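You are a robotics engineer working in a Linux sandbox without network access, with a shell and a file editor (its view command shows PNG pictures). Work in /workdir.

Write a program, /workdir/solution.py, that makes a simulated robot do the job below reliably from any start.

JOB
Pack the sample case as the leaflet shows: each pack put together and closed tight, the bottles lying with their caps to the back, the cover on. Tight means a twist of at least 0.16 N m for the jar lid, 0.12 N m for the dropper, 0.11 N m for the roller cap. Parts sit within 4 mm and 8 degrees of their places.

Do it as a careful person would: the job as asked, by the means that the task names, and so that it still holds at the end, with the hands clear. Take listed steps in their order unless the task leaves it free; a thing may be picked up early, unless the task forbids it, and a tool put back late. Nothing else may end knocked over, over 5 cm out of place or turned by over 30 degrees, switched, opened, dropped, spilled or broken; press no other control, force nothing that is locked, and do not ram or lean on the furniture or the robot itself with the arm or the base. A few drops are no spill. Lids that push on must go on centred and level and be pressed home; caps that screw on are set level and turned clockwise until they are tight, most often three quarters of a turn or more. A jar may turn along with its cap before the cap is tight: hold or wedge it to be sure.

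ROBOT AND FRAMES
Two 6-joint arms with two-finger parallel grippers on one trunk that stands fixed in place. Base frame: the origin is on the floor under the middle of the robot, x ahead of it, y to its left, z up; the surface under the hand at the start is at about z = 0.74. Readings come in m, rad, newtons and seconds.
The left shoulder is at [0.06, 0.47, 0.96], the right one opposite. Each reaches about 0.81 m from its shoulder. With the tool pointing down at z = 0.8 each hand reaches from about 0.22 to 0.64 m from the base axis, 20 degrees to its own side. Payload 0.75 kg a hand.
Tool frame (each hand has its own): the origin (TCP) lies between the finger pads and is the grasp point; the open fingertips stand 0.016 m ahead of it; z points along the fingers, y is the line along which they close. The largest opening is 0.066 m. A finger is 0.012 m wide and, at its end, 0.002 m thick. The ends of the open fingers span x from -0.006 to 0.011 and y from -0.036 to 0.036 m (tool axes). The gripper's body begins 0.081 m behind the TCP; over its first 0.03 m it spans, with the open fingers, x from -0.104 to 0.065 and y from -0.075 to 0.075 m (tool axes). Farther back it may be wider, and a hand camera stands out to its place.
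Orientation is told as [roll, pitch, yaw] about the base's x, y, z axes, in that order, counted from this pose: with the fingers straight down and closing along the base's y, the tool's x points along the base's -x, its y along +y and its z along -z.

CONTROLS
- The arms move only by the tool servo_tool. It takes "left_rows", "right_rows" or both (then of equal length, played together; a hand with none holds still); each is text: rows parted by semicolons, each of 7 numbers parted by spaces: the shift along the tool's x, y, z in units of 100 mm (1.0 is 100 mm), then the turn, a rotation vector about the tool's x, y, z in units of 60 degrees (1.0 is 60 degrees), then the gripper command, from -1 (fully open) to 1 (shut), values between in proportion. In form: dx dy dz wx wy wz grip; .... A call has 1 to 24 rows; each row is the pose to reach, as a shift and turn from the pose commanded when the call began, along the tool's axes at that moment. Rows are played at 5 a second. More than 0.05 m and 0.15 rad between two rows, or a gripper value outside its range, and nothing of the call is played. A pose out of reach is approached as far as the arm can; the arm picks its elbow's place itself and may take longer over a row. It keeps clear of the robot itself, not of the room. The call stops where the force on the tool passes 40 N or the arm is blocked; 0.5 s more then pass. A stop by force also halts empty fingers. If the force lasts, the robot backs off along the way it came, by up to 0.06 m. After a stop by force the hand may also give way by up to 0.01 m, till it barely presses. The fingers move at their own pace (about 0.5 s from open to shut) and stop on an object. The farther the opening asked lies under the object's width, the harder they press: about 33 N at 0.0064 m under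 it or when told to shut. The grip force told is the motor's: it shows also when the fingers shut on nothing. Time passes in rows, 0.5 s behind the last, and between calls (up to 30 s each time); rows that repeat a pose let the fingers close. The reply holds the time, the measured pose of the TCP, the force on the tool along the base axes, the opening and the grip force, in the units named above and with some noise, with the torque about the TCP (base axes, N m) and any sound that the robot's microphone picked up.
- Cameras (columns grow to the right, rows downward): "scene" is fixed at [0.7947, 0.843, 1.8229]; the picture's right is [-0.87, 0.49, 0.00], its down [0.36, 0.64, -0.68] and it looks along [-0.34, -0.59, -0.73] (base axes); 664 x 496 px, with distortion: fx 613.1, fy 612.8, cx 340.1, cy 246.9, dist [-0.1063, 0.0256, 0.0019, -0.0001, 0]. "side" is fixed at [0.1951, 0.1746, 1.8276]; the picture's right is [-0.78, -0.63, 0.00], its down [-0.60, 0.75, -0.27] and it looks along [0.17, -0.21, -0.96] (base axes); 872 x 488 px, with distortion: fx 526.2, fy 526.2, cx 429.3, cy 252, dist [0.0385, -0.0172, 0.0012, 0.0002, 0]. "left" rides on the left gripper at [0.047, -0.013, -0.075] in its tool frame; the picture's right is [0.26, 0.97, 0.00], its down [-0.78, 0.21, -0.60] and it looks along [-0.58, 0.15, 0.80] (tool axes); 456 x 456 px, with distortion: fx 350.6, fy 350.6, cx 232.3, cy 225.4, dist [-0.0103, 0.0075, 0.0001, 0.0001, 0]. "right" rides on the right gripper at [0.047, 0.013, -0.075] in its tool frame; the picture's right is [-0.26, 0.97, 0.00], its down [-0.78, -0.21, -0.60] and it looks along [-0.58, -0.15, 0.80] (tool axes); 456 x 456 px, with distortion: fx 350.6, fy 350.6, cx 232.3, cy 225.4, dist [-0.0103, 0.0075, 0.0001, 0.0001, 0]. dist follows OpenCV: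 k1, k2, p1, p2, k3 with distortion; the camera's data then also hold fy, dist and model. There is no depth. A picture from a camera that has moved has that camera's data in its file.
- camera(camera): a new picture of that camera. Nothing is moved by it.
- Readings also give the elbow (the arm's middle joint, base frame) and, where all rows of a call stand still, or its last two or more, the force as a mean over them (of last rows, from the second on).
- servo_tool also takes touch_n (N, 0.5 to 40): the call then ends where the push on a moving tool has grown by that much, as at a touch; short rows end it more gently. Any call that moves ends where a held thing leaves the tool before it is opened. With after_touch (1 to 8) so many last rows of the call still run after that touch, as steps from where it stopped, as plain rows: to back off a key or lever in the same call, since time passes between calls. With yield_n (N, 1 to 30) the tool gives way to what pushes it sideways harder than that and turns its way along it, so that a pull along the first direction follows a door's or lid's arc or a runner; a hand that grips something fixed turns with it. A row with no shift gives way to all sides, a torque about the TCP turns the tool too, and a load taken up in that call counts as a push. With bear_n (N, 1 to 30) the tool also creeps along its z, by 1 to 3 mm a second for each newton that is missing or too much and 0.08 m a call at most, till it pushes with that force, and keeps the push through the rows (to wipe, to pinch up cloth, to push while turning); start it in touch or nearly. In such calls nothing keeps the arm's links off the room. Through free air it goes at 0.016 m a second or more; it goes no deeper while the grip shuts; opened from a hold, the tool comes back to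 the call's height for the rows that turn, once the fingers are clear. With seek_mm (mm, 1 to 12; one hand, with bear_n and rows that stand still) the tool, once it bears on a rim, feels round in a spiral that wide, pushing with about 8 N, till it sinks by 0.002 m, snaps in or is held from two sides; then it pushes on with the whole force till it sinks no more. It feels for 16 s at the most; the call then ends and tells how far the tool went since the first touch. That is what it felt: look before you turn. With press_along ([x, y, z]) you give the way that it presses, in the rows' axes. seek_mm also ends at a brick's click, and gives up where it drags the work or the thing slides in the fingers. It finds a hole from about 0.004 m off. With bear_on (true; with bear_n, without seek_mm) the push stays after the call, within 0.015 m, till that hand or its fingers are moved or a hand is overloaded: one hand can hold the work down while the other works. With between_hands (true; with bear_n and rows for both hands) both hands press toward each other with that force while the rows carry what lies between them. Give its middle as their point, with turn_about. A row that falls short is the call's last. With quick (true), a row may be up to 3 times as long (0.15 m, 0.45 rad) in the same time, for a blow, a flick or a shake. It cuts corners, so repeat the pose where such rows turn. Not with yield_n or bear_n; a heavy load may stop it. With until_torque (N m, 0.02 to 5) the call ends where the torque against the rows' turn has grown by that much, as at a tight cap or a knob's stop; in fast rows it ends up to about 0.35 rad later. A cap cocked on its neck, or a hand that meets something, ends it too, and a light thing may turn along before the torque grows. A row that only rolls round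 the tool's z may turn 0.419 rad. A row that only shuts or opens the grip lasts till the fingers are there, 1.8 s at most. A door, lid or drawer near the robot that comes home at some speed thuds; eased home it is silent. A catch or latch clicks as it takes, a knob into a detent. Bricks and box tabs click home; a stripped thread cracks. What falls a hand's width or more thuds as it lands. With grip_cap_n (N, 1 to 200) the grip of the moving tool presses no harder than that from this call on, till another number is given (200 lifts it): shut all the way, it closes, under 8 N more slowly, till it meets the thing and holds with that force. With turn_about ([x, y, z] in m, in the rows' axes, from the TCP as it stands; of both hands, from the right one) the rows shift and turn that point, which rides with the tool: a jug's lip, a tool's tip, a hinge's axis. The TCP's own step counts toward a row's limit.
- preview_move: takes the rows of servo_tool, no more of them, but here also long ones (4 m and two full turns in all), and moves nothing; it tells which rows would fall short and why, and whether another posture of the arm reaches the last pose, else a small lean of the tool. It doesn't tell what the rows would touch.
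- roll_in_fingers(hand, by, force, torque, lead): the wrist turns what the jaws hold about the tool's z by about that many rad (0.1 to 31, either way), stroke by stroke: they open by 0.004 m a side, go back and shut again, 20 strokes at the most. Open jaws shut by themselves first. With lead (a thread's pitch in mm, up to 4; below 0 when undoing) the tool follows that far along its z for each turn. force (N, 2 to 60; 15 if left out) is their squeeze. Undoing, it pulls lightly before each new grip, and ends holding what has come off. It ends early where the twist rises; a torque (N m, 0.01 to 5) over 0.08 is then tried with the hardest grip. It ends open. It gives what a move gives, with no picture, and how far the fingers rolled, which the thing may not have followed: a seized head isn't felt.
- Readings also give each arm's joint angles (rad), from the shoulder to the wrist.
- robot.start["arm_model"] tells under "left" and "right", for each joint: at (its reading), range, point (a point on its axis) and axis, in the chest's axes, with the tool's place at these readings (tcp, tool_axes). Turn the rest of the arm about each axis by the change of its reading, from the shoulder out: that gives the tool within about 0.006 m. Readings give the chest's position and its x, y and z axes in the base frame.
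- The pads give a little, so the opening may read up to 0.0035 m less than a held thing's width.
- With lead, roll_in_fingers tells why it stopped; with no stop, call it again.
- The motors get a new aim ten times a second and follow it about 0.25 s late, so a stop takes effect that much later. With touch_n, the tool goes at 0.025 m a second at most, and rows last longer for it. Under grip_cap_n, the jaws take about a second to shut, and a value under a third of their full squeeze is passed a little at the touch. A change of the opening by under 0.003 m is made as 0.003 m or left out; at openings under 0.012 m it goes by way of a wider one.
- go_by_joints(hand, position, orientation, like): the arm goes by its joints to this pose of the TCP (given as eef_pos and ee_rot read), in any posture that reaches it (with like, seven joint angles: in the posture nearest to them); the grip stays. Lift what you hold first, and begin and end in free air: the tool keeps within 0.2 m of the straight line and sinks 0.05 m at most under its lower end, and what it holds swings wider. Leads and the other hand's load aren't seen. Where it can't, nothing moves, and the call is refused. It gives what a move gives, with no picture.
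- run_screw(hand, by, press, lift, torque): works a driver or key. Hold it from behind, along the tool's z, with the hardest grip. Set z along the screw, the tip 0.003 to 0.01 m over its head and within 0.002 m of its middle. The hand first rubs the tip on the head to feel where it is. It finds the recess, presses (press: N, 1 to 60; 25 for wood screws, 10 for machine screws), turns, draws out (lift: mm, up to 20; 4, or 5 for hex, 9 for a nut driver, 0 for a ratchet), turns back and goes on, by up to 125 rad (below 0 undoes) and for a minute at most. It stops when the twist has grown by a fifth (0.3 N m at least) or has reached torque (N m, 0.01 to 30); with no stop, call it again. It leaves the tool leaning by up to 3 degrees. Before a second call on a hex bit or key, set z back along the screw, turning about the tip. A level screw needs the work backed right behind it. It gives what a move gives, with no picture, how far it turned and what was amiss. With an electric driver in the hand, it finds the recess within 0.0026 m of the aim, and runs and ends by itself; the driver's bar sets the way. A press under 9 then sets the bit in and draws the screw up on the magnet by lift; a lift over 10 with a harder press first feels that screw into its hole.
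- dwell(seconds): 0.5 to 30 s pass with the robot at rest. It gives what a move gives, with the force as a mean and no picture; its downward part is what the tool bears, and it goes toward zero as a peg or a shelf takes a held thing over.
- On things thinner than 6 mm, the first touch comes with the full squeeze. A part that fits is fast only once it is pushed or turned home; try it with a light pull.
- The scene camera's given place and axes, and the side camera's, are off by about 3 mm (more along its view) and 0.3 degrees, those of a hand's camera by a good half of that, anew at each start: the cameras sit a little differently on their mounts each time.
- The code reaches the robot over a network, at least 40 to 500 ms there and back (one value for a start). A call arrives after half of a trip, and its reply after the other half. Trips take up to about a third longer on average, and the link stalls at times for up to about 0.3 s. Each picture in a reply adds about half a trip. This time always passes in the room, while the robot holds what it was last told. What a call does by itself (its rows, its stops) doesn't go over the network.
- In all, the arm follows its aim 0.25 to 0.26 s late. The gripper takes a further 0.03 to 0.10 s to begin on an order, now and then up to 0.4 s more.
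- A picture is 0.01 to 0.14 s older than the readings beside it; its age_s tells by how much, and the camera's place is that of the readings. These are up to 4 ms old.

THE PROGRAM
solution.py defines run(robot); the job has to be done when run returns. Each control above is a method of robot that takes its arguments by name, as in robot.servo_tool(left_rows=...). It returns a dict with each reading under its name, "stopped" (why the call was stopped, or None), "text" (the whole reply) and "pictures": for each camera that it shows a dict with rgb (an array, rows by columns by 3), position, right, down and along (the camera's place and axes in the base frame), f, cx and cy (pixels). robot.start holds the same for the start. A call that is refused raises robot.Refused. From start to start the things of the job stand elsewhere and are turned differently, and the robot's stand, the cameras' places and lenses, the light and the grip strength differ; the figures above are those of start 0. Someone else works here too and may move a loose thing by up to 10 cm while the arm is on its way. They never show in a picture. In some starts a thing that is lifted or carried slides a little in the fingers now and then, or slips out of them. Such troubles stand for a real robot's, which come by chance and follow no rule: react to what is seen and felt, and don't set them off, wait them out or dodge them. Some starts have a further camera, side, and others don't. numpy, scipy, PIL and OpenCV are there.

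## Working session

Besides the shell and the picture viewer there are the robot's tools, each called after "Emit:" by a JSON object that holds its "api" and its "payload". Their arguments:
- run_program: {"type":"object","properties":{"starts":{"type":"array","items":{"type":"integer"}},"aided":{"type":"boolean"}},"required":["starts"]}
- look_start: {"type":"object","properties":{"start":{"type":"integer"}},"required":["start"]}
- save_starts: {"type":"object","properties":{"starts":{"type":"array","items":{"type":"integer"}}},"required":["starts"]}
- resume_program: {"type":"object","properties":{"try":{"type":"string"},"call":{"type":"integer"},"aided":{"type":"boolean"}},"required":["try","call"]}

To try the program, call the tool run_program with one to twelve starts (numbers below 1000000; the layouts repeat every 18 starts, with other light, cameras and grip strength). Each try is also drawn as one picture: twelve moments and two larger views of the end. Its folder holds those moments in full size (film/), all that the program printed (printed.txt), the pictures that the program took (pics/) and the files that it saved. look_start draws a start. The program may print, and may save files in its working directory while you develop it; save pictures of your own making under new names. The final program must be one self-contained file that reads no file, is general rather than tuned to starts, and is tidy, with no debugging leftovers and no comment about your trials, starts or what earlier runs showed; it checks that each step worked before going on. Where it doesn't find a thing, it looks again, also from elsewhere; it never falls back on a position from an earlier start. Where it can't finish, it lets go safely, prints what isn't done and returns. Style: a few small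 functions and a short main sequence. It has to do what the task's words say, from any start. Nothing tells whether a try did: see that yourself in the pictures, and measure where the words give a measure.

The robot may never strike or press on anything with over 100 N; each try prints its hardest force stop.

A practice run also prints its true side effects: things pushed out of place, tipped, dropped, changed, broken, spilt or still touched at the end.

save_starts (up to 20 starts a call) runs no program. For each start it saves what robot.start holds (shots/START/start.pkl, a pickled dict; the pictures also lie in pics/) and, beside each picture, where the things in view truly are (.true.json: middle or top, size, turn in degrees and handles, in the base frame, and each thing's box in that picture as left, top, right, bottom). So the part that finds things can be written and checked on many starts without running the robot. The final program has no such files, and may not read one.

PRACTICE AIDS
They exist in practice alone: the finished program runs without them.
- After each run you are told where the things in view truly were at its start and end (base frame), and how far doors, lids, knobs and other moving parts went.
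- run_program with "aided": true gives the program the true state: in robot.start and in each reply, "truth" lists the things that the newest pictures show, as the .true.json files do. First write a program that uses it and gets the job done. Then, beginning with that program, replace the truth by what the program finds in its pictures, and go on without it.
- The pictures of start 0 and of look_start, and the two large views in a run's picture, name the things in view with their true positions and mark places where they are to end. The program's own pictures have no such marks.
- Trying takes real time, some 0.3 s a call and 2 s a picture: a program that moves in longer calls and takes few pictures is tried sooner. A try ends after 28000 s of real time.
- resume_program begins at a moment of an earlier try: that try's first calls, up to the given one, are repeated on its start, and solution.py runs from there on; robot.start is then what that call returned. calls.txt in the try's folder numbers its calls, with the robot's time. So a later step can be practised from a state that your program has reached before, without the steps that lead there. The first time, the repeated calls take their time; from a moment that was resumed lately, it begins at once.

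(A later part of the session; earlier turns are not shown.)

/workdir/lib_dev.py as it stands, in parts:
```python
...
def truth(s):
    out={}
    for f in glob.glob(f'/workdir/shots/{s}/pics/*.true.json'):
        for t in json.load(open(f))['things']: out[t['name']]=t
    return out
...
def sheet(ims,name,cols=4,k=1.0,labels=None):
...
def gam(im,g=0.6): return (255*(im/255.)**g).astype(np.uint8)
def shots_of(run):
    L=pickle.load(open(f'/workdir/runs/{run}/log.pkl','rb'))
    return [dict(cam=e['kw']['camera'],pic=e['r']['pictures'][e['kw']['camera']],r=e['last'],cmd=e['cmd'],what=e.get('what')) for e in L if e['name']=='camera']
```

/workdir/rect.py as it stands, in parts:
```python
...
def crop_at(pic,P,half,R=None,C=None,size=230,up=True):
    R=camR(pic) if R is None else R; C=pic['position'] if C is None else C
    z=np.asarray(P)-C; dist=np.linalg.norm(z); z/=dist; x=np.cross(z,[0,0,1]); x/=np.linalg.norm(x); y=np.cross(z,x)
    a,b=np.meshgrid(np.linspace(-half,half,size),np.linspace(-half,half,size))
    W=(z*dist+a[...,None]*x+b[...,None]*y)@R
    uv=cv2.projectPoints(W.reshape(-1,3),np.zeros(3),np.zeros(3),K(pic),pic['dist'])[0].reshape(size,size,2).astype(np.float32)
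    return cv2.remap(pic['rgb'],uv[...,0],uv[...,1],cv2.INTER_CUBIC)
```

```bash
cd /workdir; cat src/a_geom.py src/c_vision.py kin.py
```

```text
"""Packs the sample case as its leaflet shows, with two arms and their hand cameras.

Everything is found by fitting the edges of known shapes to pictures. The arms and their cameras are
first calibrated on the case; each grasp, joint and placement is then measured again at close range.
"""
import itertools
from collections import namedtuple

import cv2
import numpy as np
from scipy.spatial import ConvexHull
from scipy.spatial.transform import Rotation

MM, DEG = 0.001, np.pi / 180
X, Y, Z = np.eye(3)
norm, inv = np.linalg.norm, np.linalg.inv


class Trouble(Exception):
    """A step did not work; it may be tried again."""


# ---------------------------------------------------------------- poses (4 x 4 matrices)

def screw(step):
    """The pose that shifts by step[:3] and turns by the rotation vector step[3:]."""
    pose = np.eye(4)
    pose[:3, :3] = cv2.Rodrigues(np.array(step[3:], float))[0]
    pose[:3, 3] = step[:3]
    return pose


def unscrew(pose):
    return np.r_[pose[:3, 3], Rotation.from_matrix(pose[:3, :3]).as_rotvec()]


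def shift(by):
    pose = np.eye(4)
    pose[:3, 3] = by
    return pose


def turn(by):
    return screw([0, 0, 0, *by])


def frame(origin, z, y):
    """The pose at origin with this z axis and its y axis as near to y as may be."""
    pose = shift(origin)
    pose[:3, 2] = unit(z)
    pose[:3, 0] = unit(np.cross(y, z))
    pose[:3, 1] = np.cross(pose[:3, 2], pose[:3, 0])
    return pose


def carry(pose, points):
    return np.asarray(points) @ pose[:3, :3].T + pose[:3, 3]


def unit(vector):
    return np.asarray(vector) / (norm(vector, axis=-1, keepdims=True) + 1e-12)


def angle(a, b):
    return np.arccos(np.clip(unit(a) @ unit(b), -1, 1))


def heading(azimuth):
    return np.array([np.cos(azimuth), np.sin(azimuth), 0.0])


def between(a, b, share):
    return a @ screw(unscrew(inv(a) @ b) * share)


# ---------------------------------------------------------------- shapes (sizes given in mm)

def ring(radius, z, x=0, y=0, count=48):
    return np.array([radius * heading(a) + [x, y, z] for a in np.arange(count) * 2 * np.pi / count])


def rectangle(length, width, z, x=0, y=0):
    return np.array([[x + i * length / 2, y + j * width / 2, z] for i, j in ((1, 1), (-1, 1), (-1, -1), (1, -1))])


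def lathe(*profile):
    return np.vstack([ring(radius, z) for radius, z in profile])


def block(length, width, foot, top, x=0, y=0):
    return np.vstack([rectangle(length, width, z, x, y) for z in (foot, top)])


def hull_edges(hull):
    """Each edge of a convex hull as (start, end, normal of one face, normal of the other)."""
    normals = hull.equations[:, :3]
    return [(*hull.points[np.delete(corners, k)], normals[i], normals[j])
            for i, corners in enumerate(hull.simplices) for k, j in enumerate(hull.neighbors[i])
            if j > i and normals[i] @ normals[j] < 0.9999]


class Shape:
    """Convex pieces plus outlines drawn on them, with points along every edge that a camera may see."""

    def __init__(self, *pieces, marks=(), step=2.0, clear=False):
        hulls = [ConvexHull(np.asarray(piece) * MM) for piece in pieces]
        self.planes = [np.unique(hull.equations.round(7), axis=0) for hull in hulls]
        self.corners = np.vstack([hull.points[hull.vertices] for hull in hulls])
        self.middle = (self.corners.min(0) + self.corners.max(0)) / 2
        self.radius = norm(self.corners - self.middle, axis=1).max()
        self.clear = clear
        edges = [edge for hull in hulls for edge in hull_edges(hull)]
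        edges += [(a * MM, b * MM, Z, -Z) for mark in marks for a, b in zip(mark, np.roll(mark, 1, 0))]
        samples = []
        for a, b, one, other in edges:
            count = max(1, round(norm(b - a) / (step * MM)))
            samples += [(a + (b - a) * (k + 0.5) / count, b - a, one, other) for k in range(count)]
        samples = np.array(samples)
        self.points, self.tangents, self.faces = samples[:, 0], unit(samples[:, 1]), samples[:, 2:]
        self.sharp = (self.faces[:, 0] * self.faces[:, 1]).sum(1) < 0.45

    def distance(self, points):
        """About how far the points lie outside the shape (below zero inside)."""
        return np.min([(points @ p[:, :3].T + p[:, 3]).max(-1) for p in self.planes], axis=0)

    def hides(self, points, eye, margin):
        """Which points cannot be seen from eye, with the shape grown by margin."""
        hidden = np.zeros(len(points), bool)
        for planes in self.planes:
            start = points @ planes[:, :3].T + planes[:, 3] - margin
            rate = (eye - points) @ planes[:, :3].T + 1e-12
            cross = -start / rate
            enter = np.where(rate < 0, cross, 0).max(1, initial=0)
            hidden |= enter < np.where(rate > 0, cross, 1).min(1, initial=1)
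        return hidden

    def outline(self, eye):
        """Points and tangents of the creases and silhouettes that show from eye."""
        front = np.einsum('nkj,nj->nk', self.faces, eye - self.points) > 0
        shown = np.flatnonzero((front[:, 0] != front[:, 1]) | (self.sharp & (front[:, 0] | self.clear)))
        if not self.clear:
            shown = shown[~self.hides(self.points[shown], eye, -0.2 * MM)]
        return self.points[shown], self.tangents[shown]


# ---------------------------------------------------------------- pictures

def sample(image, pixels):
    """The image at these (column, row) places, zero outside it."""
    flat = pixels.reshape(-1, 2).astype(np.float32)
    grid = np.pad(flat, ((0, -len(flat) % 256 + 256), (0, 0))).reshape(-1, 256, 2)
    values = cv2.remap(image, grid, None, cv2.INTER_LINEAR).reshape(-1, image.shape[2])
    return values[:len(flat)].reshape(*pixels.shape[:-1], image.shape[2])


class View:
    """An undistorted picture with its edges, and the pose that its camera was said to have."""

    def __init__(self, picture):
        self.focus = np.array([picture['f'], picture.get('fy', picture['f'])])
        self.centre = np.array([picture['cx'], picture['cy']])
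        matrix = np.r_[np.c_[np.diag(self.focus), self.centre], [Z]]
        self.size = np.array(picture['rgb'].shape[1::-1])
        maps = cv2.initUndistortRectifyMap(matrix, np.array(picture.get('dist', np.zeros(5)), float), None, matrix,
                                           tuple(map(int, self.size)), cv2.CV_32FC1)
        rgb = cv2.remap(np.float32(picture['rgb']), *maps, cv2.INTER_CUBIC, borderMode=cv2.BORDER_REPLICATE)
        self.rgb = cv2.GaussianBlur(rgb, (0, 0), 0.7)
        across, down = (cv2.Scharr(self.rgb, -1, *order, scale=1 / 32) for order in ((1, 0), (0, 1)))
        xx, xy, yy = (across * across).sum(2), (across * down).sum(2), (down * down).sum(2)
        faint = (2.5 + 0.025 * cv2.blur(self.rgb.mean(2), (9, 9))) ** 2
        self.tensor = np.dstack([xx, xy, yy, faint])
        self.flow = np.dstack([xx - yy, 2 * xy]) / (xx + yy + faint)[..., None]
        self.told = frame(picture['position'], picture['along'], picture['down'])
        self.pose = self.told
        self.blockers = []

    def project(self, points):
        return points[..., :2] / np.maximum(points[..., 2:], 0.005) * self.focus + self.centre

    def inside(self, pixels, border=3):
        return ((pixels > border) & (pixels < self.size - 1 - border)).all(-1)

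    def normals(self, points, tangents):
        """The directions in the picture across edges that are given in the camera's frame."""
        along = tangents[..., :2] * points[..., 2:] - points[..., :2] * tangents[..., 2:]
        return unit(along[..., ::-1] * [1, -1])

    def hidden(self, points, but=()):
        """Which points (in the camera's frame) lie behind known things other than these."""
        hidden = np.zeros(len(points), bool)
        for owner, shape, pose, margin in self.blockers if len(points) else ():
            middle = carry(pose, shape.middle)
            share = np.clip(points @ middle / (points ** 2).sum(1), 0, 1)
            near = norm(points * share[:, None] - middle, axis=1) < shape.radius + 0.005
            if owner not in but and near.any():
                back = inv(pose)
                hidden[near] |= shape.hides(carry(back, points[near]), back[:3, 3], margin)
        return hidden

    def outline(self, shape, pose, but=()):
        """The edge points and tangents of a shape at this pose (in the camera's frame) that are in sight."""
        points, tangents = shape.outline(inv(pose)[:3, 3])
        seen = carry(pose, points)
        keep = np.flatnonzero(self.inside(self.project(seen)) & (seen[:, 2] > 0.02))
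        keep = keep[~self.hidden(seen[keep], but)]
        return points[keep], tangents[keep]

    def agreement(self, outline, poses, blur=0.0):
        """For each pose, the sum over the outline of how clearly the picture has an edge along it (0 to 1 each)."""
        flow = cv2.GaussianBlur(self.flow, (0, 0), blur) if blur else self.flow
        points = outline[0] @ np.swapaxes(poses[..., :3, :3], -1, -2) + poses[..., None, :3, 3]
        first = poses.reshape(-1, 4, 4)[poses.size // 32]
        u, v = self.normals(carry(first, outline[0]), outline[1] @ first[:3, :3].T).T
        return (sample(flow, self.project(points)) * np.c_[u * u - v * v, 2 * u * v]).sum((-1, -2))

    def edges(self, outline, pose, reach):
        """How far (pixels) the picture's edges lie off the outline, their weights, and the rates by a step of pose."""
        points = carry(pose, outline[0])
        normals = self.normals(points, outline[1] @ pose[:3, :3].T)
        steps = np.arange(-np.ceil(reach) - 1, np.ceil(reach) + 2)
        across = self.project(points)[:, None] + steps[:, None] * normals[:, None]
        aside = (normals[:, ::-1] * [1, -1])[:, None]
        xx, xy, yy, faint = np.moveaxis(sum(sample(self.tensor, across + k * aside) for k in (-1, 0, 1)) / 3, -1, 0)
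        u, v = normals.T[..., None]
        power = np.maximum(u * u * xx + 2 * u * v * xy + v * v * yy, 1e-6)
        clearness = np.maximum(2 * power - xx - yy, 0) / (xx + yy + faint + 1e-6)
        before, peak, after = (np.log(power)[:, k:len(steps) - 2 + k] for k in range(3))
        offsets = steps[1:-1] + (after - before) / np.maximum(2 * (2 * peak - before - after), 1e-6)
        weights = clearness[:, 1:-1] ** 2 * np.exp(-2 * (offsets / reach) ** 2) * ((peak > before) & (peak >= after))
        best = np.arange(len(points)), weights.argmax(1)
        pull = normals * self.focus / points[:, 2:]
        pull = np.c_[pull, -(pull * points[:, :2]).sum(1) / points[:, 2]] @ pose[:3, :3]
        return np.clip(offsets[best], -reach, reach), weights[best], np.c_[pull, np.cross(outline[0], pull)]


Sight = namedtuple('Sight', 'view shape but', defaults=[()])
Fit = namedtuple('Fit', 'x spread match count information')


def small_step(a, b):
    """The step from pose a to the nearby pose b, in a's axes."""
    m = a[:3, :3].T @ b[:3, :3]
    return np.r_[(b[:3, 3] - a[:3, 3]) @ a[:3, :3], np.array([m[2, 1] - m[1, 2], m[0, 2] - m[2, 0], m[1, 0] - m[0, 1]]) / 2]


def fit(sights, place, spread, reaches=(6, 6, 4, 3, 2, 2, 2), x=None):
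    """Finds the x, near zero within spread, for which the shapes at the poses place(x) best lie on the edges."""
    spread = np.asarray(spread, float)
    x = np.zeros(len(spread)) if x is None else np.array(x, float)
    free = np.flatnonzero(spread)
    for count, reach in enumerate(reaches):
        poses = place(x)
        if count % 3 == 0:
            outlines = [s.view.outline(s.shape, pose, s.but) for s, pose in zip(sights, poses)]
            nudged = [place(x + 1e-5 * np.eye(len(x))[i]) for i in free]
            rates = [np.array([small_step(pose, n[k]) for n in nudged]).T / 1e-5 for k, pose in enumerate(poses)]
        information, gradient, match = np.diag(spread[free] ** -2.0), -x[free] / spread[free] ** 2, []
        for sight, outline, pose, rate in zip(sights, outlines, poses, rates):
            offsets, weights, pull = sight.view.edges(outline, pose, reach)
            pull = pull @ rate
            information += pull.T @ (pull * weights[:, None])
            gradient += pull.T @ (weights * offsets)
            match.append(weights.sum())
        x[free] += np.linalg.solve(information, gradient)
    left = np.zeros(len(x))
    left[free] = np.sqrt(np.diag(inv(information)))
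    return Fit(x, left, np.array(match), np.array([len(o[0]) for o in outlines]), information)
import numpy as np
from scipy.spatial.transform import Rotation as Rot
R0=np.diag([-1.,1,-1])
def rot(rpy): return Rot.from_euler('xyz',rpy).as_matrix()@R0
def rpy(R): return Rot.from_matrix(R@R0).as_euler('xyz')
def rv(v): return Rot.from_rotvec(v).as_matrix()
def logR(R): return Rot.from_matrix(R).as_rotvec()
def Rz(a): return rv([0,0,a])
def Ry(a): return rv([0,a,0])
def Rx(a): return rv([a,0,0])
SIDE={'left':1,'right':-1}
UP=np.array([0.05955,0,0.3]); FORE=0.3; TOOL=0.2
FLIP=np.array([[0,0,1.],[0,1,0],[-1,0,0]])  # tool axes in the hand link's axes
LO=np.array([-3.05433,-1.81514,0.03491,-3.05433,-1.8326,-3.05433]); HI=np.array([3.05433,1.22173,3.10669,3.05433,2.19911,3.05433])
def shoulder(h): return np.array([0.06,0.47*SIDE[h],0.96])
def fk(h,q):
    s=-SIDE[h]
    R1=Rz(s*q[0]); R2=R1@Ry(q[1]); e=shoulder(h)+R2@UP
    R3=R2@Ry(q[2]-np.pi/2); w=e+R3[:,0]*FORE
    R6=R3@Rx(s*q[3])@Ry(q[4])@Rx(s*q[5])
    return w+R6[:,0]*TOOL, R6@FLIP, e, w
def ik(h,p,R):
    s=-SIDE[h]
    w=np.asarray(p)-R[:,2]*TOOL-shoulder(h)
    hd=np.arctan2(w[1],w[0]); r=np.hypot(w[0],w[1]); d=np.linalg.norm(w); a=np.linalg.norm(UP)
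    if d>a+FORE: return []
    el=np.arctan2(w[2],r)
    A=np.arccos((a*a+d*d-FORE**2)/(2*a*d)); B=np.arccos((FORE**2+d*d-a*a)/(2*FORE*d))
    q1=np.arctan2(UP[2],UP[0])-(el+A); q2=np.pi/2-q1-(el-B)
    M=(Rz(hd)@Ry(q1+q2-np.pi/2)).T@R@FLIP.T
    a1,b,c=Rot.from_matrix(M).as_euler('XYX')
    wr=lambda x:(x+np.pi)%(2*np.pi)-np.pi
    return [np.array([s*hd,q1,q2,s*wr(a1+k*np.pi),b*(1-2*k),s*wr(c+k*np.pi)]) for k in (0,1)]
def q6(r,h): q=r[h+'_joint angles']; return np.array([q[i] for i in (0,1,3,4,5,6)])
```

```bash
cd /workdir; cat devvis.py devrob.py lib_dev.py t2.py t3.py solution.py
```

```text
import sys
from lib_dev import *
def load(*parts):
    g={}
    for p in parts: exec(compile(open(f'/workdir/src/{p}.py').read(),f'/workdir/src/{p}.py','exec'),g)
    return g
np.set_printoptions(suppress=True,linewidth=200)
def draw(g,view,items,k=2,box=None):
    im=cv2.resize(gam(np.clip(view.rgb,0,255),.7),None,fx=k,fy=k,interpolation=cv2.INTER_CUBIC)
    for shape,pose,*rest in items:
        o=view.outline(shape,pose,rest[0] if rest else ())
        if not len(o[0]): continue
        uv=view.project(g['carry'](pose,o[0])); off,w,_=view.edges(o,pose,2)
        for (u,v),a in zip(uv,w):
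            x,y=int(round((u+.5)*k-.5)),int(round((v+.5)*k-.5)); r=1 if k>1.5 else 0
            im[y:y+1+r,x:x+1+r]=(0,255,0) if a>0.3 else (255,0,0)
    if box is not None:
        u,v,h=box; im=cv2.getRectSubPix(im,(int(2*h*k),int(2*h*k)),(float(round(u*k)),float(round(v*k))))
    return im
from scipy.spatial import cKDTree
def shape_rates(build,s,keys):
    base=build(s); D={}
    for k in keys:
        s2=dict(s); s2[k]+=1e-2; b=build(s2)
        d,i=cKDTree(b.points).query(base.points); dd=(b.points[i]-base.points)/1e-2; dd[d>5e-5]=0; D[k]=dd
    return base,np.stack([D[k] for k in keys],-1),cKDTree(base.points)
import pickle,time
from kin import *
class Dev:
    def __init__(s,robot):
        s.robot=robot; s.log=[]; s.r=robot.start; s.cmd={}; s.grip={'left':-1,'right':-1}
    def call(s,name,**kw):
        t=time.time()
        r=getattr(s.robot,name)(**kw)
        if 'time_s' in r: s.r=r
        s.log.append(dict(name=name,kw=kw,r=r,last=s.r if name=='camera' else None,cmd=dict(s.cmd),dt=time.time()-t)); return r
    def save(s): pickle.dump(s.log,open('log.pkl','wb'))
    def joints(s,h,p,R,like=None):
        old=s.cmd.get(h); s.cmd[h]=(np.array(p,float),R)
        kw={} if like is None else dict(like=[float(v) for v in np.insert(like,2,0)])
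        try: return s.call('go_by_joints',hand=h,position=[float(v) for v in p],orientation=[float(v) for v in rpy(R)],**kw)
        except s.robot.Refused as e:
            s.cmd[h]=old; print('refused',h,np.round(p,3),e); return None
    def play(s,h,poses,grip=None,**kw):
        if grip is not None: s.grip[h]=grip
        for i in range(0,len(poses),24):
            p0,R0_=s.cmd[h]; part=poses[i:i+24]
            rows=';'.join(' '.join('%.5f'%v for v in (*(R0_.T@(p-p0)*10),*(logR(R0_.T@R)*3/np.pi),s.grip[h])) for p,R in part)
            s.cmd[h]=part[-1]
            r=s.call('servo_tool',**{h+'_rows':rows},**kw)
            if r['stopped']: print('stopped',r['stopped']); break
        return r
    def line(s,h,p,R=None,step=0.04,turn=0.14,hold=0,**kw):
        p0,R0_=s.cmd[h]; p=np.array(p,float); R=R0_ if R is None else R; w=logR(R0_.T@R)
        n=int(max(1,np.ceil(np.linalg.norm(p-p0)/step),np.ceil(np.linalg.norm(w)/turn)))
        return s.play(h,[(p0+(p-p0)*k/n,R0_@rv(w*k/n)) for k in list(range(1,n+1))+[n]*hold],**kw)
    def pose(s,h): return np.array(s.r[h+'_eef_pos']),rot(s.r[h+'_ee_rot'])
    def pic(s,c): return s.call('camera',camera=c)['pictures'][c]
    def dwell(s,t): return s.call('dwell',seconds=t)
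CAM={h:np.array([0.047,-0.013*SIDE[h],-0.075]) for h in SIDE}
ALONG={h:np.array([-0.58,0.15*SIDE[h],0.80])/np.linalg.norm([0.58,0.15,0.8]) for h in SIDE}
def look_pose(h,target,dist,R): return np.array(target)-R@(CAM[h]+ALONG[h]*dist)
import json,glob,pickle,numpy as np,cv2
from PIL import Image
def truth(s):
    out={}
    for f in glob.glob(f'/workdir/shots/{s}/pics/*.true.json'):
        for t in json.load(open(f))['things']: out[t['name']]=t
    return out
def start(s): return pickle.load(open(f'/workdir/shots/{s}/start.pkl','rb'))
def sheet(ims,name,cols=4,k=1.0,labels=None):
    ims=[cv2.resize(np.ascontiguousarray(i),None,fx=k,fy=k,interpolation=cv2.INTER_CUBIC if k>1 else cv2.INTER_AREA) if k!=1 else np.ascontiguousarray(i).copy() for i in ims]
    ims=[np.dstack([i]*3) if i.ndim==2 else i for i in ims]
    h=max(i.shape[0] for i in ims); w=max(i.shape[1] for i in ims); rows=-(-len(ims)//cols)
    S=np.zeros((rows*h,cols*w,3),np.uint8)
    for n,i in enumerate(ims):
        y,x=n//cols*h,n%cols*w; S[y:y+i.shape[0],x:x+i.shape[1]]=i
        if labels is not None: cv2.putText(S,str(labels[n]),(x+3,y+15),0,0.5,(255,255,0),1,cv2.LINE_AA)
    Image.fromarray(S).save(f'/workdir/view/{name}.png')
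def gam(im,g=0.6): return (255*(im/255.)**g).astype(np.uint8)
def shots_of(run):
    L=pickle.load(open(f'/workdir/runs/{run}/log.pkl','rb'))
    return [dict(cam=e['kw']['camera'],pic=e['r']['pictures'][e['kw']['camera']],r=e['last'],cmd=e['cmd'],what=e.get('what')) for e in L if e['name']=='camera']
from devvis import *
g=load('a_geom','c_vision'); globals().update({k:v for k,v in g.items() if k[0]!='_'})
from kin import SIDE,q6
def case_shape(s):
    return Shape(block(158,254,0,s['base']),np.vstack([rectangle(s['fx'],s['fy'],s['base']),rectangle(s['fx'],s['fy'],26-s['ch']),rectangle(s['fx']-2*s['ch'],s['fy']-2*s['ch'],26)]),step=4,
      marks=[ring(s['r'],26,s['rx'],s['ry']),rectangle(s['sq'],s['sq'],26,s['sqx'],s['sqy']),rectangle(s['dl'],s['dw'],26,s['dx'],s['dy']),rectangle(s['rl'],s['rw'],26,s['rox'],s['roy']),rectangle(s['pl'],s['pw'],26,s['px'],s['py'])])
s0=dict(base=6,fx=144,fy=240,ch=2,r=26.8,rx=34.5,ry=83.7,sq=48,sqx=-37.5,sqy=83.7,dl=106.5,dw=34.7,dx=0,dy=17.9,rl=81,rw=22,rox=0,roy=-28.7,pl=88.3,pw=42,px=0,py=-82.6)
BOARD=Shape(block(320,880,-10,0,x=-45),step=6)
if __name__=='__main__':
    CASE=case_shape(s0); S=shots_of('004_start0')[2:]; W=shift([0.547,0.02,0.75]); ims=[]
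    import time
    for s in S[0:4]+S[45:49]:
        t=time.time(); v=View(s['pic']); t1=time.time()
        T=inv(v.pose)@W; v.blockers=[('case',CASE,T,0)]
        f=fit([Sight(v,CASE,('case',)),Sight(v,BOARD)],lambda x:[inv(screw(x))@T]*2,[.01]*3+[.05]*3,(8,8,6,4,3,2,2,2))
        print(f.x[:3].round(4)*1000,(f.x[3:]/DEG).round(2),(f.spread*1000).round(2),f.match.round(),f.count,t1-t,time.time()-t1)
        T=inv(screw(f.x))@T; ims.append(draw(g,v,[(CASE,T,('case',)),(BOARD,T)]))
    sheet(ims[1:3]+ims[5:7],'a',2)
from t2 import *
S=[s for n in ('004_start0','004_start9') for s in [dict(s,run=n) for s in shots_of(n)[2:]]]
s=dict(s0); keys=list(s); CASE=case_shape(s)
V=[]
for a in S:
    v=View(a['pic']); W=shift([0.547 if a['run'][-1]=='0' else 0.447,0.02,0.75]); T=inv(v.pose)@W; v.blockers=[('case',CASE,T,0)]
    o=v.outline(CASE,T,('case',)); G=np.array([[0,0,0,i,j,0] for i in np.arange(-.06,.061,.006) for j in np.arange(-.06,.061,.006)])
    x0=G[v.agreement(o,np.array([inv(screw(x))@T for x in G]),1.5).argmax()]
    f=fit([Sight(v,CASE,('case',)),Sight(v,BOARD)],lambda x:[inv(screw(x))@T]*2,[.01]*3+[.05]*3,(8,8,6,4,3,2,2,2),x0)
    a['T']=inv(screw(f.x))@T; a['W']=W; a['told']=v.told; a['q']=f.match[0]/f.count[0]; v.flow=v.rgb=None; V.append(v)
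print(np.sort([a['q'] for a in S]).round(2)[:20])
for it in range(5):
    CASE,D,tree=shape_rates(case_shape,s,keys); H=np.eye(len(keys))*0.1; gg=np.zeros(len(keys))
    for a,v in zip(S,V):
        T=a['T']; v.blockers=[('case',CASE,T,0)]
        f=fit([Sight(v,CASE,('case',)),Sight(v,BOARD)],lambda x:[T@screw(x)]*2,[.1]*6,(2,1.5,1.5)); a['T']=T=T@screw(f.x); a['info']=f.information
        if a['q']<0.4: continue
        o=v.outline(CASE,T,('case',)); r,w,J=v.edges(o,T,1.5); Js=np.einsum('nj,njk->nk',J[:,:3],D[tree.query(o[0])[1]])
        B=J.T@(Js*w[:,None]); H+=Js.T@(Js*w[:,None])-B.T@np.linalg.solve(f.information,B); gg+=Js.T@(w*r)
    d=np.linalg.solve(H,gg)
    for k,x in zip(keys,d): s[k]+=x
print({k:round(float(v),2) for k,v in s.items()})
pickle.dump([{k:v for k,v in a.items() if k!='pic'} for a in S],open('casefits.pkl','wb'))
import sys; sys.path.insert(0,'/workdir')
from devrob import *
G=np.array([[x,y,z] for x in(-.104,.065) for y in(-.075,.075) for z in(-.081,-.13)]+[[0,y,.016] for y in (-.036,.036)]+[[0,0,-.25]])
def run(robot):
    d=Dev(robot); rng=np.random.default_rng(2)
    T={t['name']:np.array(t['centre']) for t in robot.start['truth']}
    case=T['sample case']
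    home={'left':[0.3,0.36,1.05],'right':[0.3,-0.36,1.05]}
    def gohome(h): d.joints(h,home[h],rot([0,0,0]),ik(h,home[h],rot([0,0,0]))[0])
    for h in SIDE: gohome(h)
    def views(h,target,count,zmin,dist):
        L=[]
        for it in range(20000):
            if len(L)==count: break
            R=Rz(rng.uniform(-3.1,3.1))@rot([rng.uniform(-.4,.4),rng.uniform(-.7,.8),0])
            p=look_pose(h,target+rng.normal(0,.008,3),rng.uniform(*dist),R)
            W=G@R.T+p
            if W[:,2].min()<zmin or W[:,0].max()>case[0]+0.13 or p[1]*SIDE[h]<-0.12 or p[0]<0.28: continue
            qs=[q for q in ik(h,p,R) if abs(q[3])<1.3 and (q>LO+.1).all() and (q<HI-.1).all() and q[2]>0.45 and q[4]>0.4]
            if qs: L.append((qs[0][5],p,R,qs[0]))
        for _,p,R,q in sorted(L,key=lambda a:a[0]):
            if d.joints(h,p,R,q) is not None: d.dwell(1); d.pic(h); d.log[-1]['what']=what
    for h,names in (('left',['cream jar','jar liner','jar lid','inner cup','case cover']),('right',['powder compact','roller insert','roller cap','dropper bottle','roller bottle','perfume bottle','perfume cap','dropper'])):
        what='case'; views(h,case,8,0.92,(.25,.35))
        for what in names: views(h,T[what],8,0.86 if h=='left' else 0.89,(.17,.25) if h=='left' else (.19,.26))
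        gohome(h)
    # fingers against the leaflet
    for h in SIDE:
        d.joints(h,[0.55,0.12*SIDE[h],0.95],rot([0,-0.6,-0.4*SIDE[h]]))
        for g in (-1,-.6,-.2,.2,.6,1):
            d.line(h,*d.cmd[h],hold=5,grip=g); d.pic(h); d.log[-1]['what']='fingers'
        d.line(h,*d.cmd[h],hold=2,grip=-1); gohome(h)
    # each hand seen by the other
    h='left'; d.joints(h,[0.40,0.14,0.95],Rz(-1.57)@rot([0,-0.9,0]))
    for yaw in (-1.57,-0.8,0,0.8,1.57,2.4,3.1):
        d.joints('right',[0.36,-0.06,0.97],Rz(yaw)@rot([0,0,0])); d.dwell(1); d.pic('left'); d.log[-1]['what']='hand'
    d.save()
```

```bash
cd /workdir; cat rect.py fitkin.py t4.py; python3 -c "
from lib_dev import *
S=shots_of('005_start0')
import itertools
for k,g in itertools.groupby(enumerate(S),lambda a:a[1]['what']):
    g=list(g); print(k,g[0][0],g[-1][0])
for k,t in truth(0).items(): print(t)
"
```

```text
from sfm import *
def rectify(pic,R,C,x0,x1,y0,y1,z,res):
    X,Y=np.meshgrid(np.arange(x1,x0,-res),np.arange(y1,y0,-res),indexing='ij')
    P=(np.stack([X,Y,np.full_like(X,z)],-1)-C)@R
    uv=cv2.projectPoints(P.reshape(-1,3),np.zeros(3),np.zeros(3),K(pic),pic['dist'])[0].reshape(X.shape+(2,)).astype(np.float32)
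    return cv2.remap(pic['rgb'],uv[...,0],uv[...,1],cv2.INTER_CUBIC)
if __name__=='__main__':
    name='004_start0'; S=[s for s in shots_of(name) if s['cam'] in SIDE]; D=pickle.load(open(f'runs/{name}/sfm.pkl','rb'))
    ids=[i for i in range(90) if D['good'][i]>45]
    out=[]
    for z in (0.776,0.756):
        st=[rectify(S[i]['pic'],D['Rs'][i],D['Cs'][i],0.447,0.647,-0.13,0.17,z,0.00025) for i in ids]
        out.append(gam(np.median(st,0)))
    im=np.vstack(out)
    for k in range(0,1200,40): cv2.line(im,(k,0),(k,8),(255,255,0),1)
    Image.fromarray(im).save('view/a.png')
def crop_at(pic,P,half,R=None,C=None,size=230,up=True):
    R=camR(pic) if R is None else R; C=pic['position'] if C is None else C
    z=np.asarray(P)-C; dist=np.linalg.norm(z); z/=dist; x=np.cross(z,[0,0,1]); x/=np.linalg.norm(x); y=np.cross(z,x)
    a,b=np.meshgrid(np.linspace(-half,half,size),np.linspace(-half,half,size))
    W=(z*dist+a[...,None]*x+b[...,None]*y)@R
    uv=cv2.projectPoints(W.reshape(-1,3),np.zeros(3),np.zeros(3),K(pic),pic['dist'])[0].reshape(size,size,2).astype(np.float32)
    return cv2.remap(pic['rgb'],uv[...,0],uv[...,1],cv2.INTER_CUBIC)
from sfm import *
from scipy.optimize import least_squares
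MR={'left':np.array([[0.2566,0.9665,0],[-0.7756,0.2059,-0.5967],[-0.5767,0.1531,0.8025]]).T}
MR['right']=np.diag([1,-1,1])@MR['left']@np.diag([-1,1,1])
for h in MR: u,_,v=np.linalg.svd(MR[h]); MR[h]=u@v
MP={'left':np.array([0.0474,-0.0126,-0.0753]),'right':np.array([0.0475,0.0127,-0.0764])}
def axes(h,q):
    s=-SIDE[h]
    R1=Rz(s*q[0]); R2=R1@Ry(q[1]); e=shoulder(h)+R2@UP
    R3=R2@Ry(q[2]-np.pi/2); w=e+R3[:,0]*FORE; R4=R3@Rx(s*q[3]); R5=R4@Ry(q[4])
    return np.array([[0,0,s],R1[:,1],R1[:,1],s*R3[:,0],R4[:,1],s*R5[:,0]]),np.array([shoulder(h),shoulder(h),e,w,w,w])
def grav(h,q):
    A,P=axes(h,q); p,R,e,w=fk(h,q)
    ms=[(0.79,(shoulder(h)+e)/2+0.2*(e-shoulder(h)),1),(0.74,(e+w)/2,2),(0.9,w+R@[-0.01,0,0.08],5)]
    return np.array([sum(m*np.cross(c-P[j],[0,0,-9.81])@A[j] for m,c,k in ms if k>=j) for j in range(6)])
def data(name):
    S=[s for s in shots_of(name) if s['cam'] in SIDE]; D=pickle.load(open(f'runs/{name}/sfm.pkl','rb')); out=[]
    for i,s in enumerate(S):
        if D['good'][i]<45: continue
        h=s['cam']; R=D['R0'][i]@MR[h].T; p=D['C0'][i]-R@MP[h]; q0=q6(s['r'],h)
        q=min(ik(h,p,R),key=lambda a:np.abs(a-q0).sum())
        qc=min(ik(h,*s['cmd'][h]),key=lambda a:np.abs(a-q0).sum())
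        out.append((h,q,qc,grav(h,q),D['Rs'][i],D['Cs'][i],q0))
    return out
if __name__=='__main__':
  np.set_printoptions(suppress=True,linewidth=200)
  for name in ['004_start0','004_start9']:
    D=data(name)
    for mode in ['off','off+flex','off+flex+sign','off+flex+dir']:
        def res(x,full=False):
            r=[]
            for h,q,qc,g,R,C,q0 in D:
                a=x[7+24*(h=='right'):][:24]
                dq=a[:6].copy()
                if 'flex' in mode: dq+=a[12:18]*g
                if 'sign' in mode: dq+=a[18:24]*np.tanh(g/0.05)
                if 'dir' in mode: dq+=a[18:24]*np.tanh((qc-q)/0.003)
                p,Rt,_,_=fk(h,q+dq)
                Rc=Rt@MR[h]@rv(a[9:12]); Cc=p+Rt@(MP[h]+a[6:9])
                c0=np.array([.6,0,.8]); Rg=rv(x[3:6]); C2=c0+x[:3]+(1+x[6])*Rg@(C-c0); R2=Rg@R
                dr=logR(R2@Rc.T)
                r.append(np.r_[(C2-Cc)*1000,np.degrees(dr)*5])
            if full: return np.array(r)
            return np.r_[np.ravel(r),x*10]
        s=least_squares(res,np.zeros(55),loss='soft_l1')
        r=res(s.x,True); print(name,mode,len(D),'rms mm',np.sqrt((r[:,:3]**2).mean(0)).round(2),'deg',(np.sqrt((r[:,3:]**2).mean(0))/5).round(3),'gauge',(s.x[:7]*1000).round(1))
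        for k in (0,1):
            a=s.x[7+24*k:][:24]; print('   off',np.degrees(a[:6]).round(2),'mount',(a[6:9]*1000).round(1),np.degrees(a[9:12]).round(2),'flex',np.degrees(a[12:18]).round(2),'sg',np.degrees(a[18:]).round(2))
    print('cmd-q vs gravity');
    for h,q,qc,g,R,C,q0 in D[:14]: print(((q-qc)*1000).round(0),g.round(2),((q-q0)*1000).round(1))
from t2 import *
from fitkin import fk,ik,grav,MR,MP,least_squares,rot
S=pickle.load(open('casefits.pkl','rb'))
def P(p,R): T=np.eye(4); T[:3,:3]=R; T[:3,3]=p; return T
def FK(h,q): return P(*fk(h,q)[:2])
for run in ('004_start0','004_start9'):
  for h in SIDE:
    A=[a for a in S if a['run']==run and a['cam']==h and a['q']>0.45]; M=P(MP[h],MR[h])
    for a in A:
        a['qq']=q=q6(a['r'],h); a['qc']=min(ik(h,*a['cmd'][h]),key=lambda b:np.abs(b-q).sum()); a['g']=grav(h,q)
        a['cam_']=inv(FK(h,q))@a['told']@inv(M); a['joint_']=np.eye(4); a['eef_']=inv(FK(h,q))@P(a['r'][h+'_eef_pos'],rot(a['r'][h+'_ee_rot']))
        a['L']=np.linalg.cholesky(inv(inv(a['info'])*0.3+np.diag([.0003]*3+[.001]*3)**2)).T
    for src,mode in (('cam_',''),('joint_',''),('eef_',''),('cam_','flex'),('cam_','flex sign'),('cam_','flex dir'),('cam_','base'),('cam_','flex base scale')):
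        def res(x,full=False):
            r=[]
            for a in A:
                dq=x[:6].copy(); q=a['qq']
                if 'flex' in mode: dq+=x[12:18]*a['g']
                if 'sign' in mode: dq+=x[18:24]*np.tanh(a['g']/0.05)
                if 'dir' in mode: dq+=x[18:24]*np.tanh((a['qc']-q)/0.003)
                if 'scale' in mode: dq+=x[18:24]*q
                C=FK(h,q+dq)@a[src]@M@screw(x[6:12])
                if 'base' in mode: C=screw(x[24:30])@C
                e=small_step(a['T'],inv(C)@a['W']); r.append(e if full else a['L']@e)
            return np.array(r) if full else np.r_[np.ravel(r),x*20]
        s=least_squares(res,np.zeros(30),loss='soft_l1'); r=res(s.x,True); x=s.x
        print(run[-1],h,len(A),src,mode.ljust(15),'cost %.0f'%s.cost,(1.48*np.median(abs(r),0)*1000).round(2),'off',(x[:6]/DEG).round(2),'m',(x[6:12]*1000).round(1),*([(x[12:]*1000).round(1)] if mode else []))
case 0 7
cream jar 8 15
jar liner 16 23
jar lid 24 31
inner cup 32 39
case cover 40 47
case 48 55
powder compact 56 63
roller insert 64 71
roller cap 72 79
dropper bottle 80 87
roller bottle 88 95
perfume bottle 96 103
perfume cap 104 111
dropper 112 119
fingers 120 131
hand 132 138
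{'name': 'cream jar', 'centre': [0.368, 0.353, 0.766], 'size': [0.051, 0.051, 0.032], 'yaw': -46.0, 'tilt': 0, 'foot_top_z': [0.75, 0.782]}
{'name': 'inner cup', 'centre': [0.39, 0.081, 0.764], 'size': [0.046, 0.046, 0.028], 'yaw': 134.0, 'tilt': 0, 'foot_top_z': [0.75, 0.778], 'box': [224, 85, 286, 151]}
{'name': 'jar liner', 'centre': [0.412, 0.242, 0.754], 'size': [0.046, 0.046, 0.008], 'yaw': -90.0, 'tilt': 0, 'foot_top_z': [0.75, 0.758], 'box': [389, 155, 443, 201]}
{'name': 'dropper bottle', 'centre': [0.37, -0.296, 0.788], 'size': [0.032, 0.032, 0.076], 'yaw': -54.0, 'tilt': 0, 'foot_top_z': [0.75, 0.826]}
{'name': 'roller bottle', 'centre': [0.395, -0.395, 0.781], 'size': [0.02, 0.02, 0.063], 'yaw': 110.0, 'tilt': 0, 'foot_top_z': [0.75, 0.813]}
{'name': 'perfume bottle', 'centre': [0.583, -0.396, 0.791], 'size': [0.04, 0.024, 0.082], 'yaw': -65.0, 'tilt': 0, 'foot_top_z': [0.75, 0.832]}
{'name': 'powder compact', 'centre': [0.402, -0.164, 0.759], 'size': [0.046, 0.046, 0.018], 'yaw': 66.0, 'tilt': 0, 'foot_top_z': [0.75, 0.768]}
{'name': 'case cover', 'centre': [0.557, 0.31, 0.787], 'size': [0.248, 0.152, 0.074], 'yaw': -90.0, 'tilt': 0, 'foot_top_z': [0.75, 0.824], 'box': [280, 223, 465, 377]}
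{'name': 'jar lid', 'centre': [0.407, 0.16, 0.758], 'size': [0.053, 0.053, 0.017], 'yaw': -90.0, 'tilt': 0, 'foot_top_z': [0.75, 0.767], 'box': [303, 121, 370, 186]}
{'name': 'dropper', 'centre': [0.587, -0.18, 0.809], 'size': [0.023, 0.023, 0.094], 'yaw': -90.0, 'tilt': 0, 'foot_top_z': [0.762, 0.856]}
{'name': 'roller insert', 'centre': [0.484, -0.187, 0.757], 'size': [0.015, 0.015, 0.02], 'yaw': -180.0, 'tilt': 90, 'foot_top_z': [0.75, 0.765]}
{'name': 'roller cap', 'centre': [0.463, -0.253, 0.76], 'size': [0.02, 0.02, 0.027], 'yaw': 151.0, 'tilt': 90, 'foot_top_z': [0.75, 0.77]}
{'name': 'perfume cap', 'centre': [0.582, -0.296, 0.763], 'size': [0.023, 0.023, 0.027], 'yaw': 172.0, 'tilt': 0, 'foot_top_z': [0.75, 0.777]}
{'name': 'kitting board', 'centre': [0.502, 0.02, 0.745], 'size': [0.88, 0.32, 0.01], 'yaw': -90.0, 'tilt': 0, 'foot_top_z': [0.74, 0.75], 'box': [0, -7, 465, 360]}
{'name': 'sample case', 'centre': [0.547, 0.02, 0.763], 'size': [0.254, 0.158, 0.026], 'yaw': -90.0, 'tilt': 0, 'foot_top_z': [0.75, 0.776], 'box': [40, 164, 296, 320]}
{'name': 'dropper hanger', 'centre': [0.587, -0.18, 0.782], 'size': [0.06, 0.064, 0.064], 'yaw': -90.0, 'tilt': 0, 'foot_top_z': [0.75, 0.814]}
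```

View /workdir/start0/pics/000_side.png

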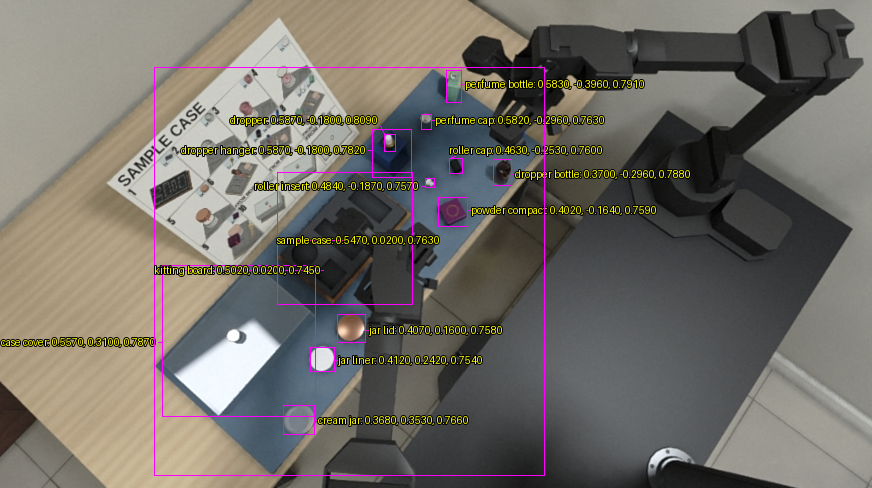

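```bash
cd /workdir; cat > t5.py <<'E'
from lib_dev import *
from rect import crop_at
import sys
S=shots_of('005_start0'); T=truth(0)
def show(names,out,half):
    ims=[];lab=[]
    for n in names:
        for i,s in enumerate(S):
            if s['what']==n: ims.append(gam(crop_at(s['pic'],T[n]['centre'],half[n],size=230),.75)); lab.append(i)
    sheet(ims,out,8,1,lab)
half={'cream jar':.045,'jar liner':.045,'jar lid':.045,'inner cup':.045,'powder compact':.045,'roller insert':.03,'roller cap':.03,'dropper bottle':.055,'roller bottle':.05,'perfume bottle':.055,'perfume cap':.03,'dropper':.06}
show(['cream jar','jar liner','jar lid','inner cup'],'a',half)
show(['dropper bottle','roller bottle','perfume bottle','dropper'],'b',half)
E
python3 t5.py
```

```text
(no output)
```

View /workdir/view/a.png

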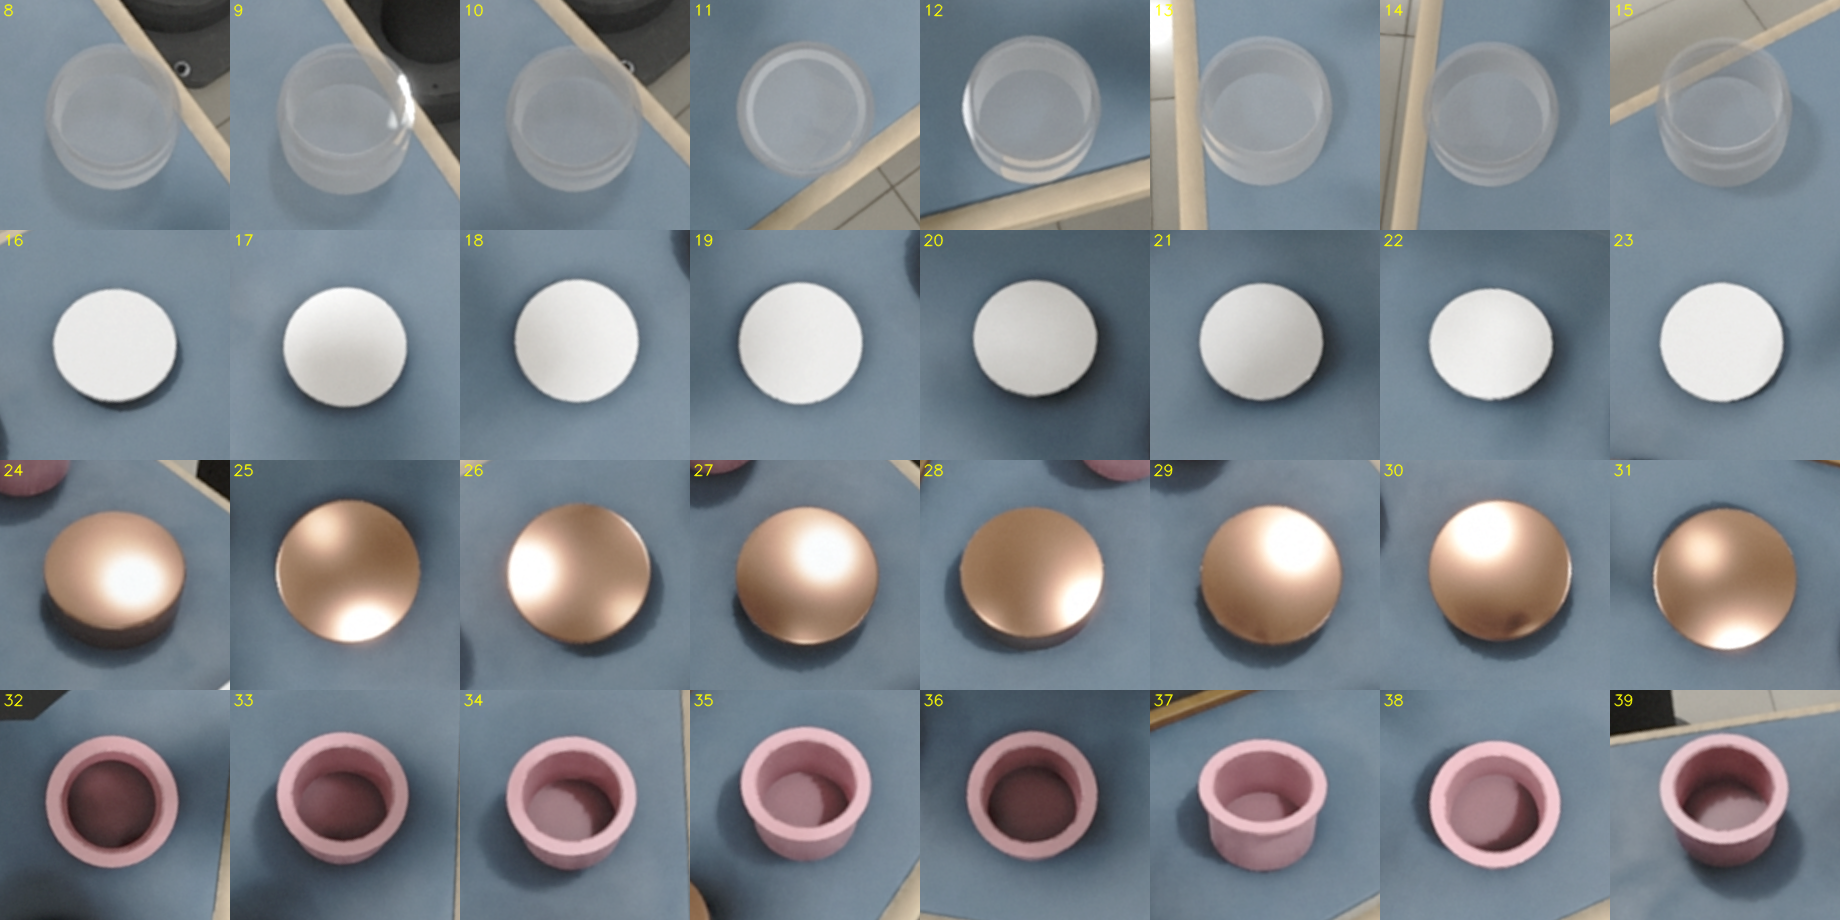

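View /workdir/view/b.png

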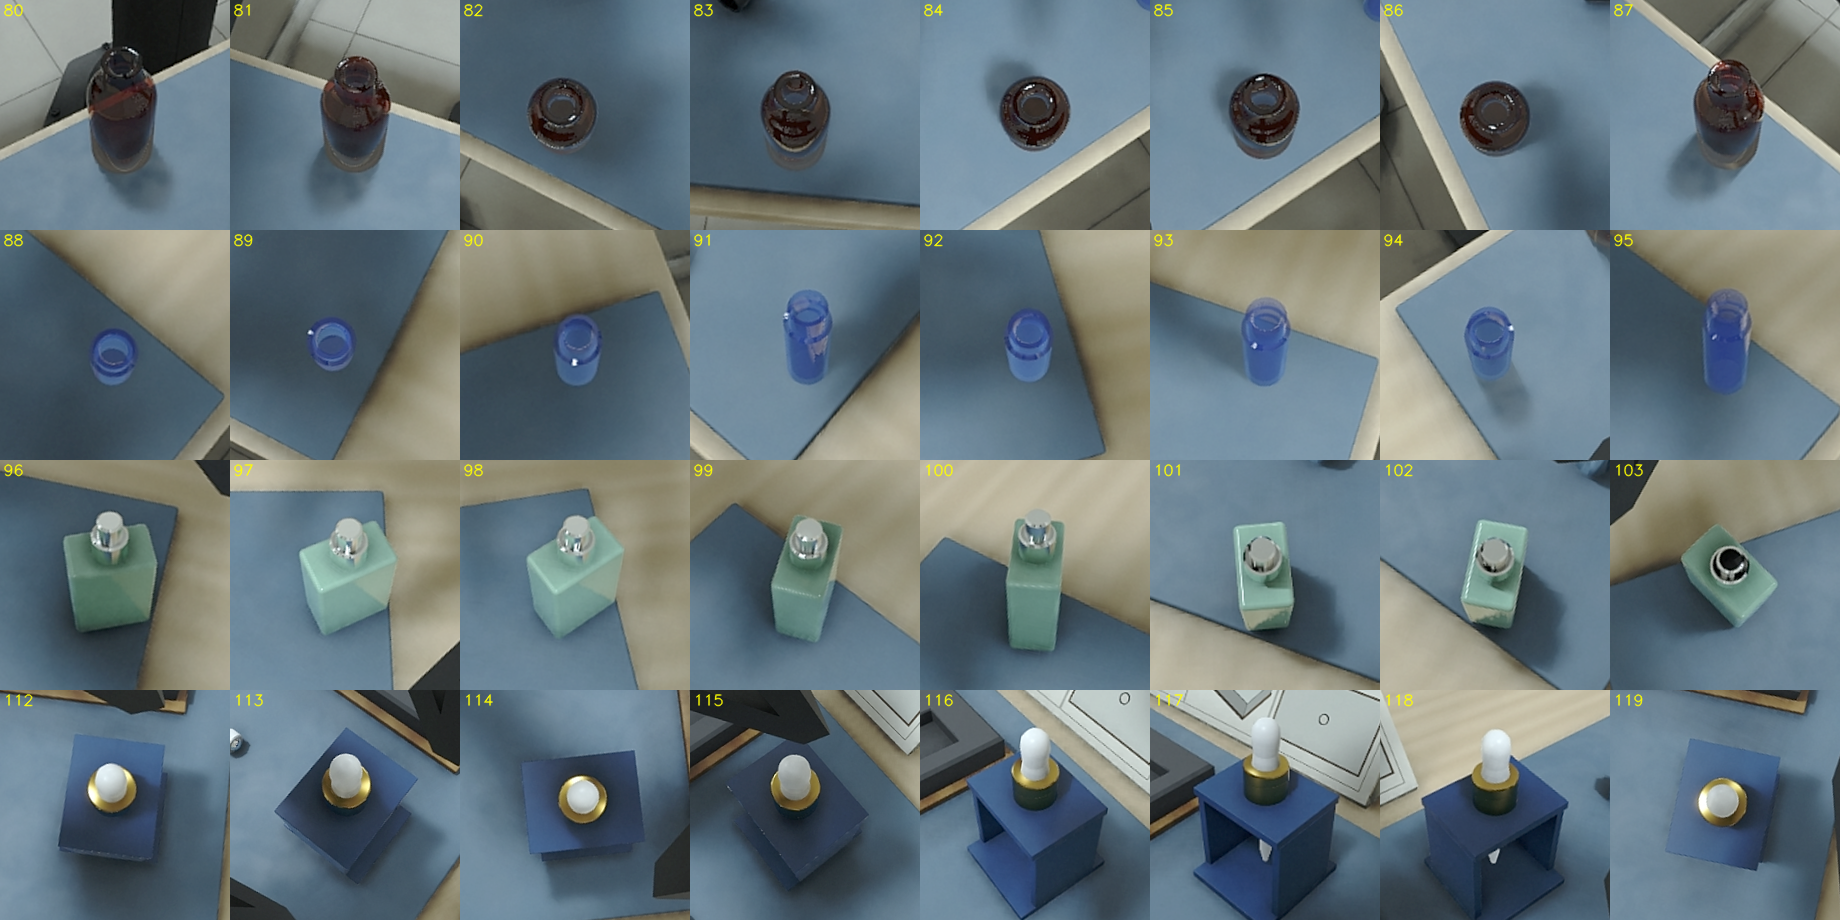

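```bash
cd /workdir; cat >> t5.py <<'E'
show(['powder compact','roller insert','roller cap','perfume cap'],'a',half)
sheet([gam(S[i]['pic']['rgb'],.6) for i in (120,122,124,125,126,128,130,131,132,134,136,138)],'b',4,1,[120,122,124,125,126,128,130,131,132,134,136,138])
E
python3 t5.py
```

```text
(no output)
```

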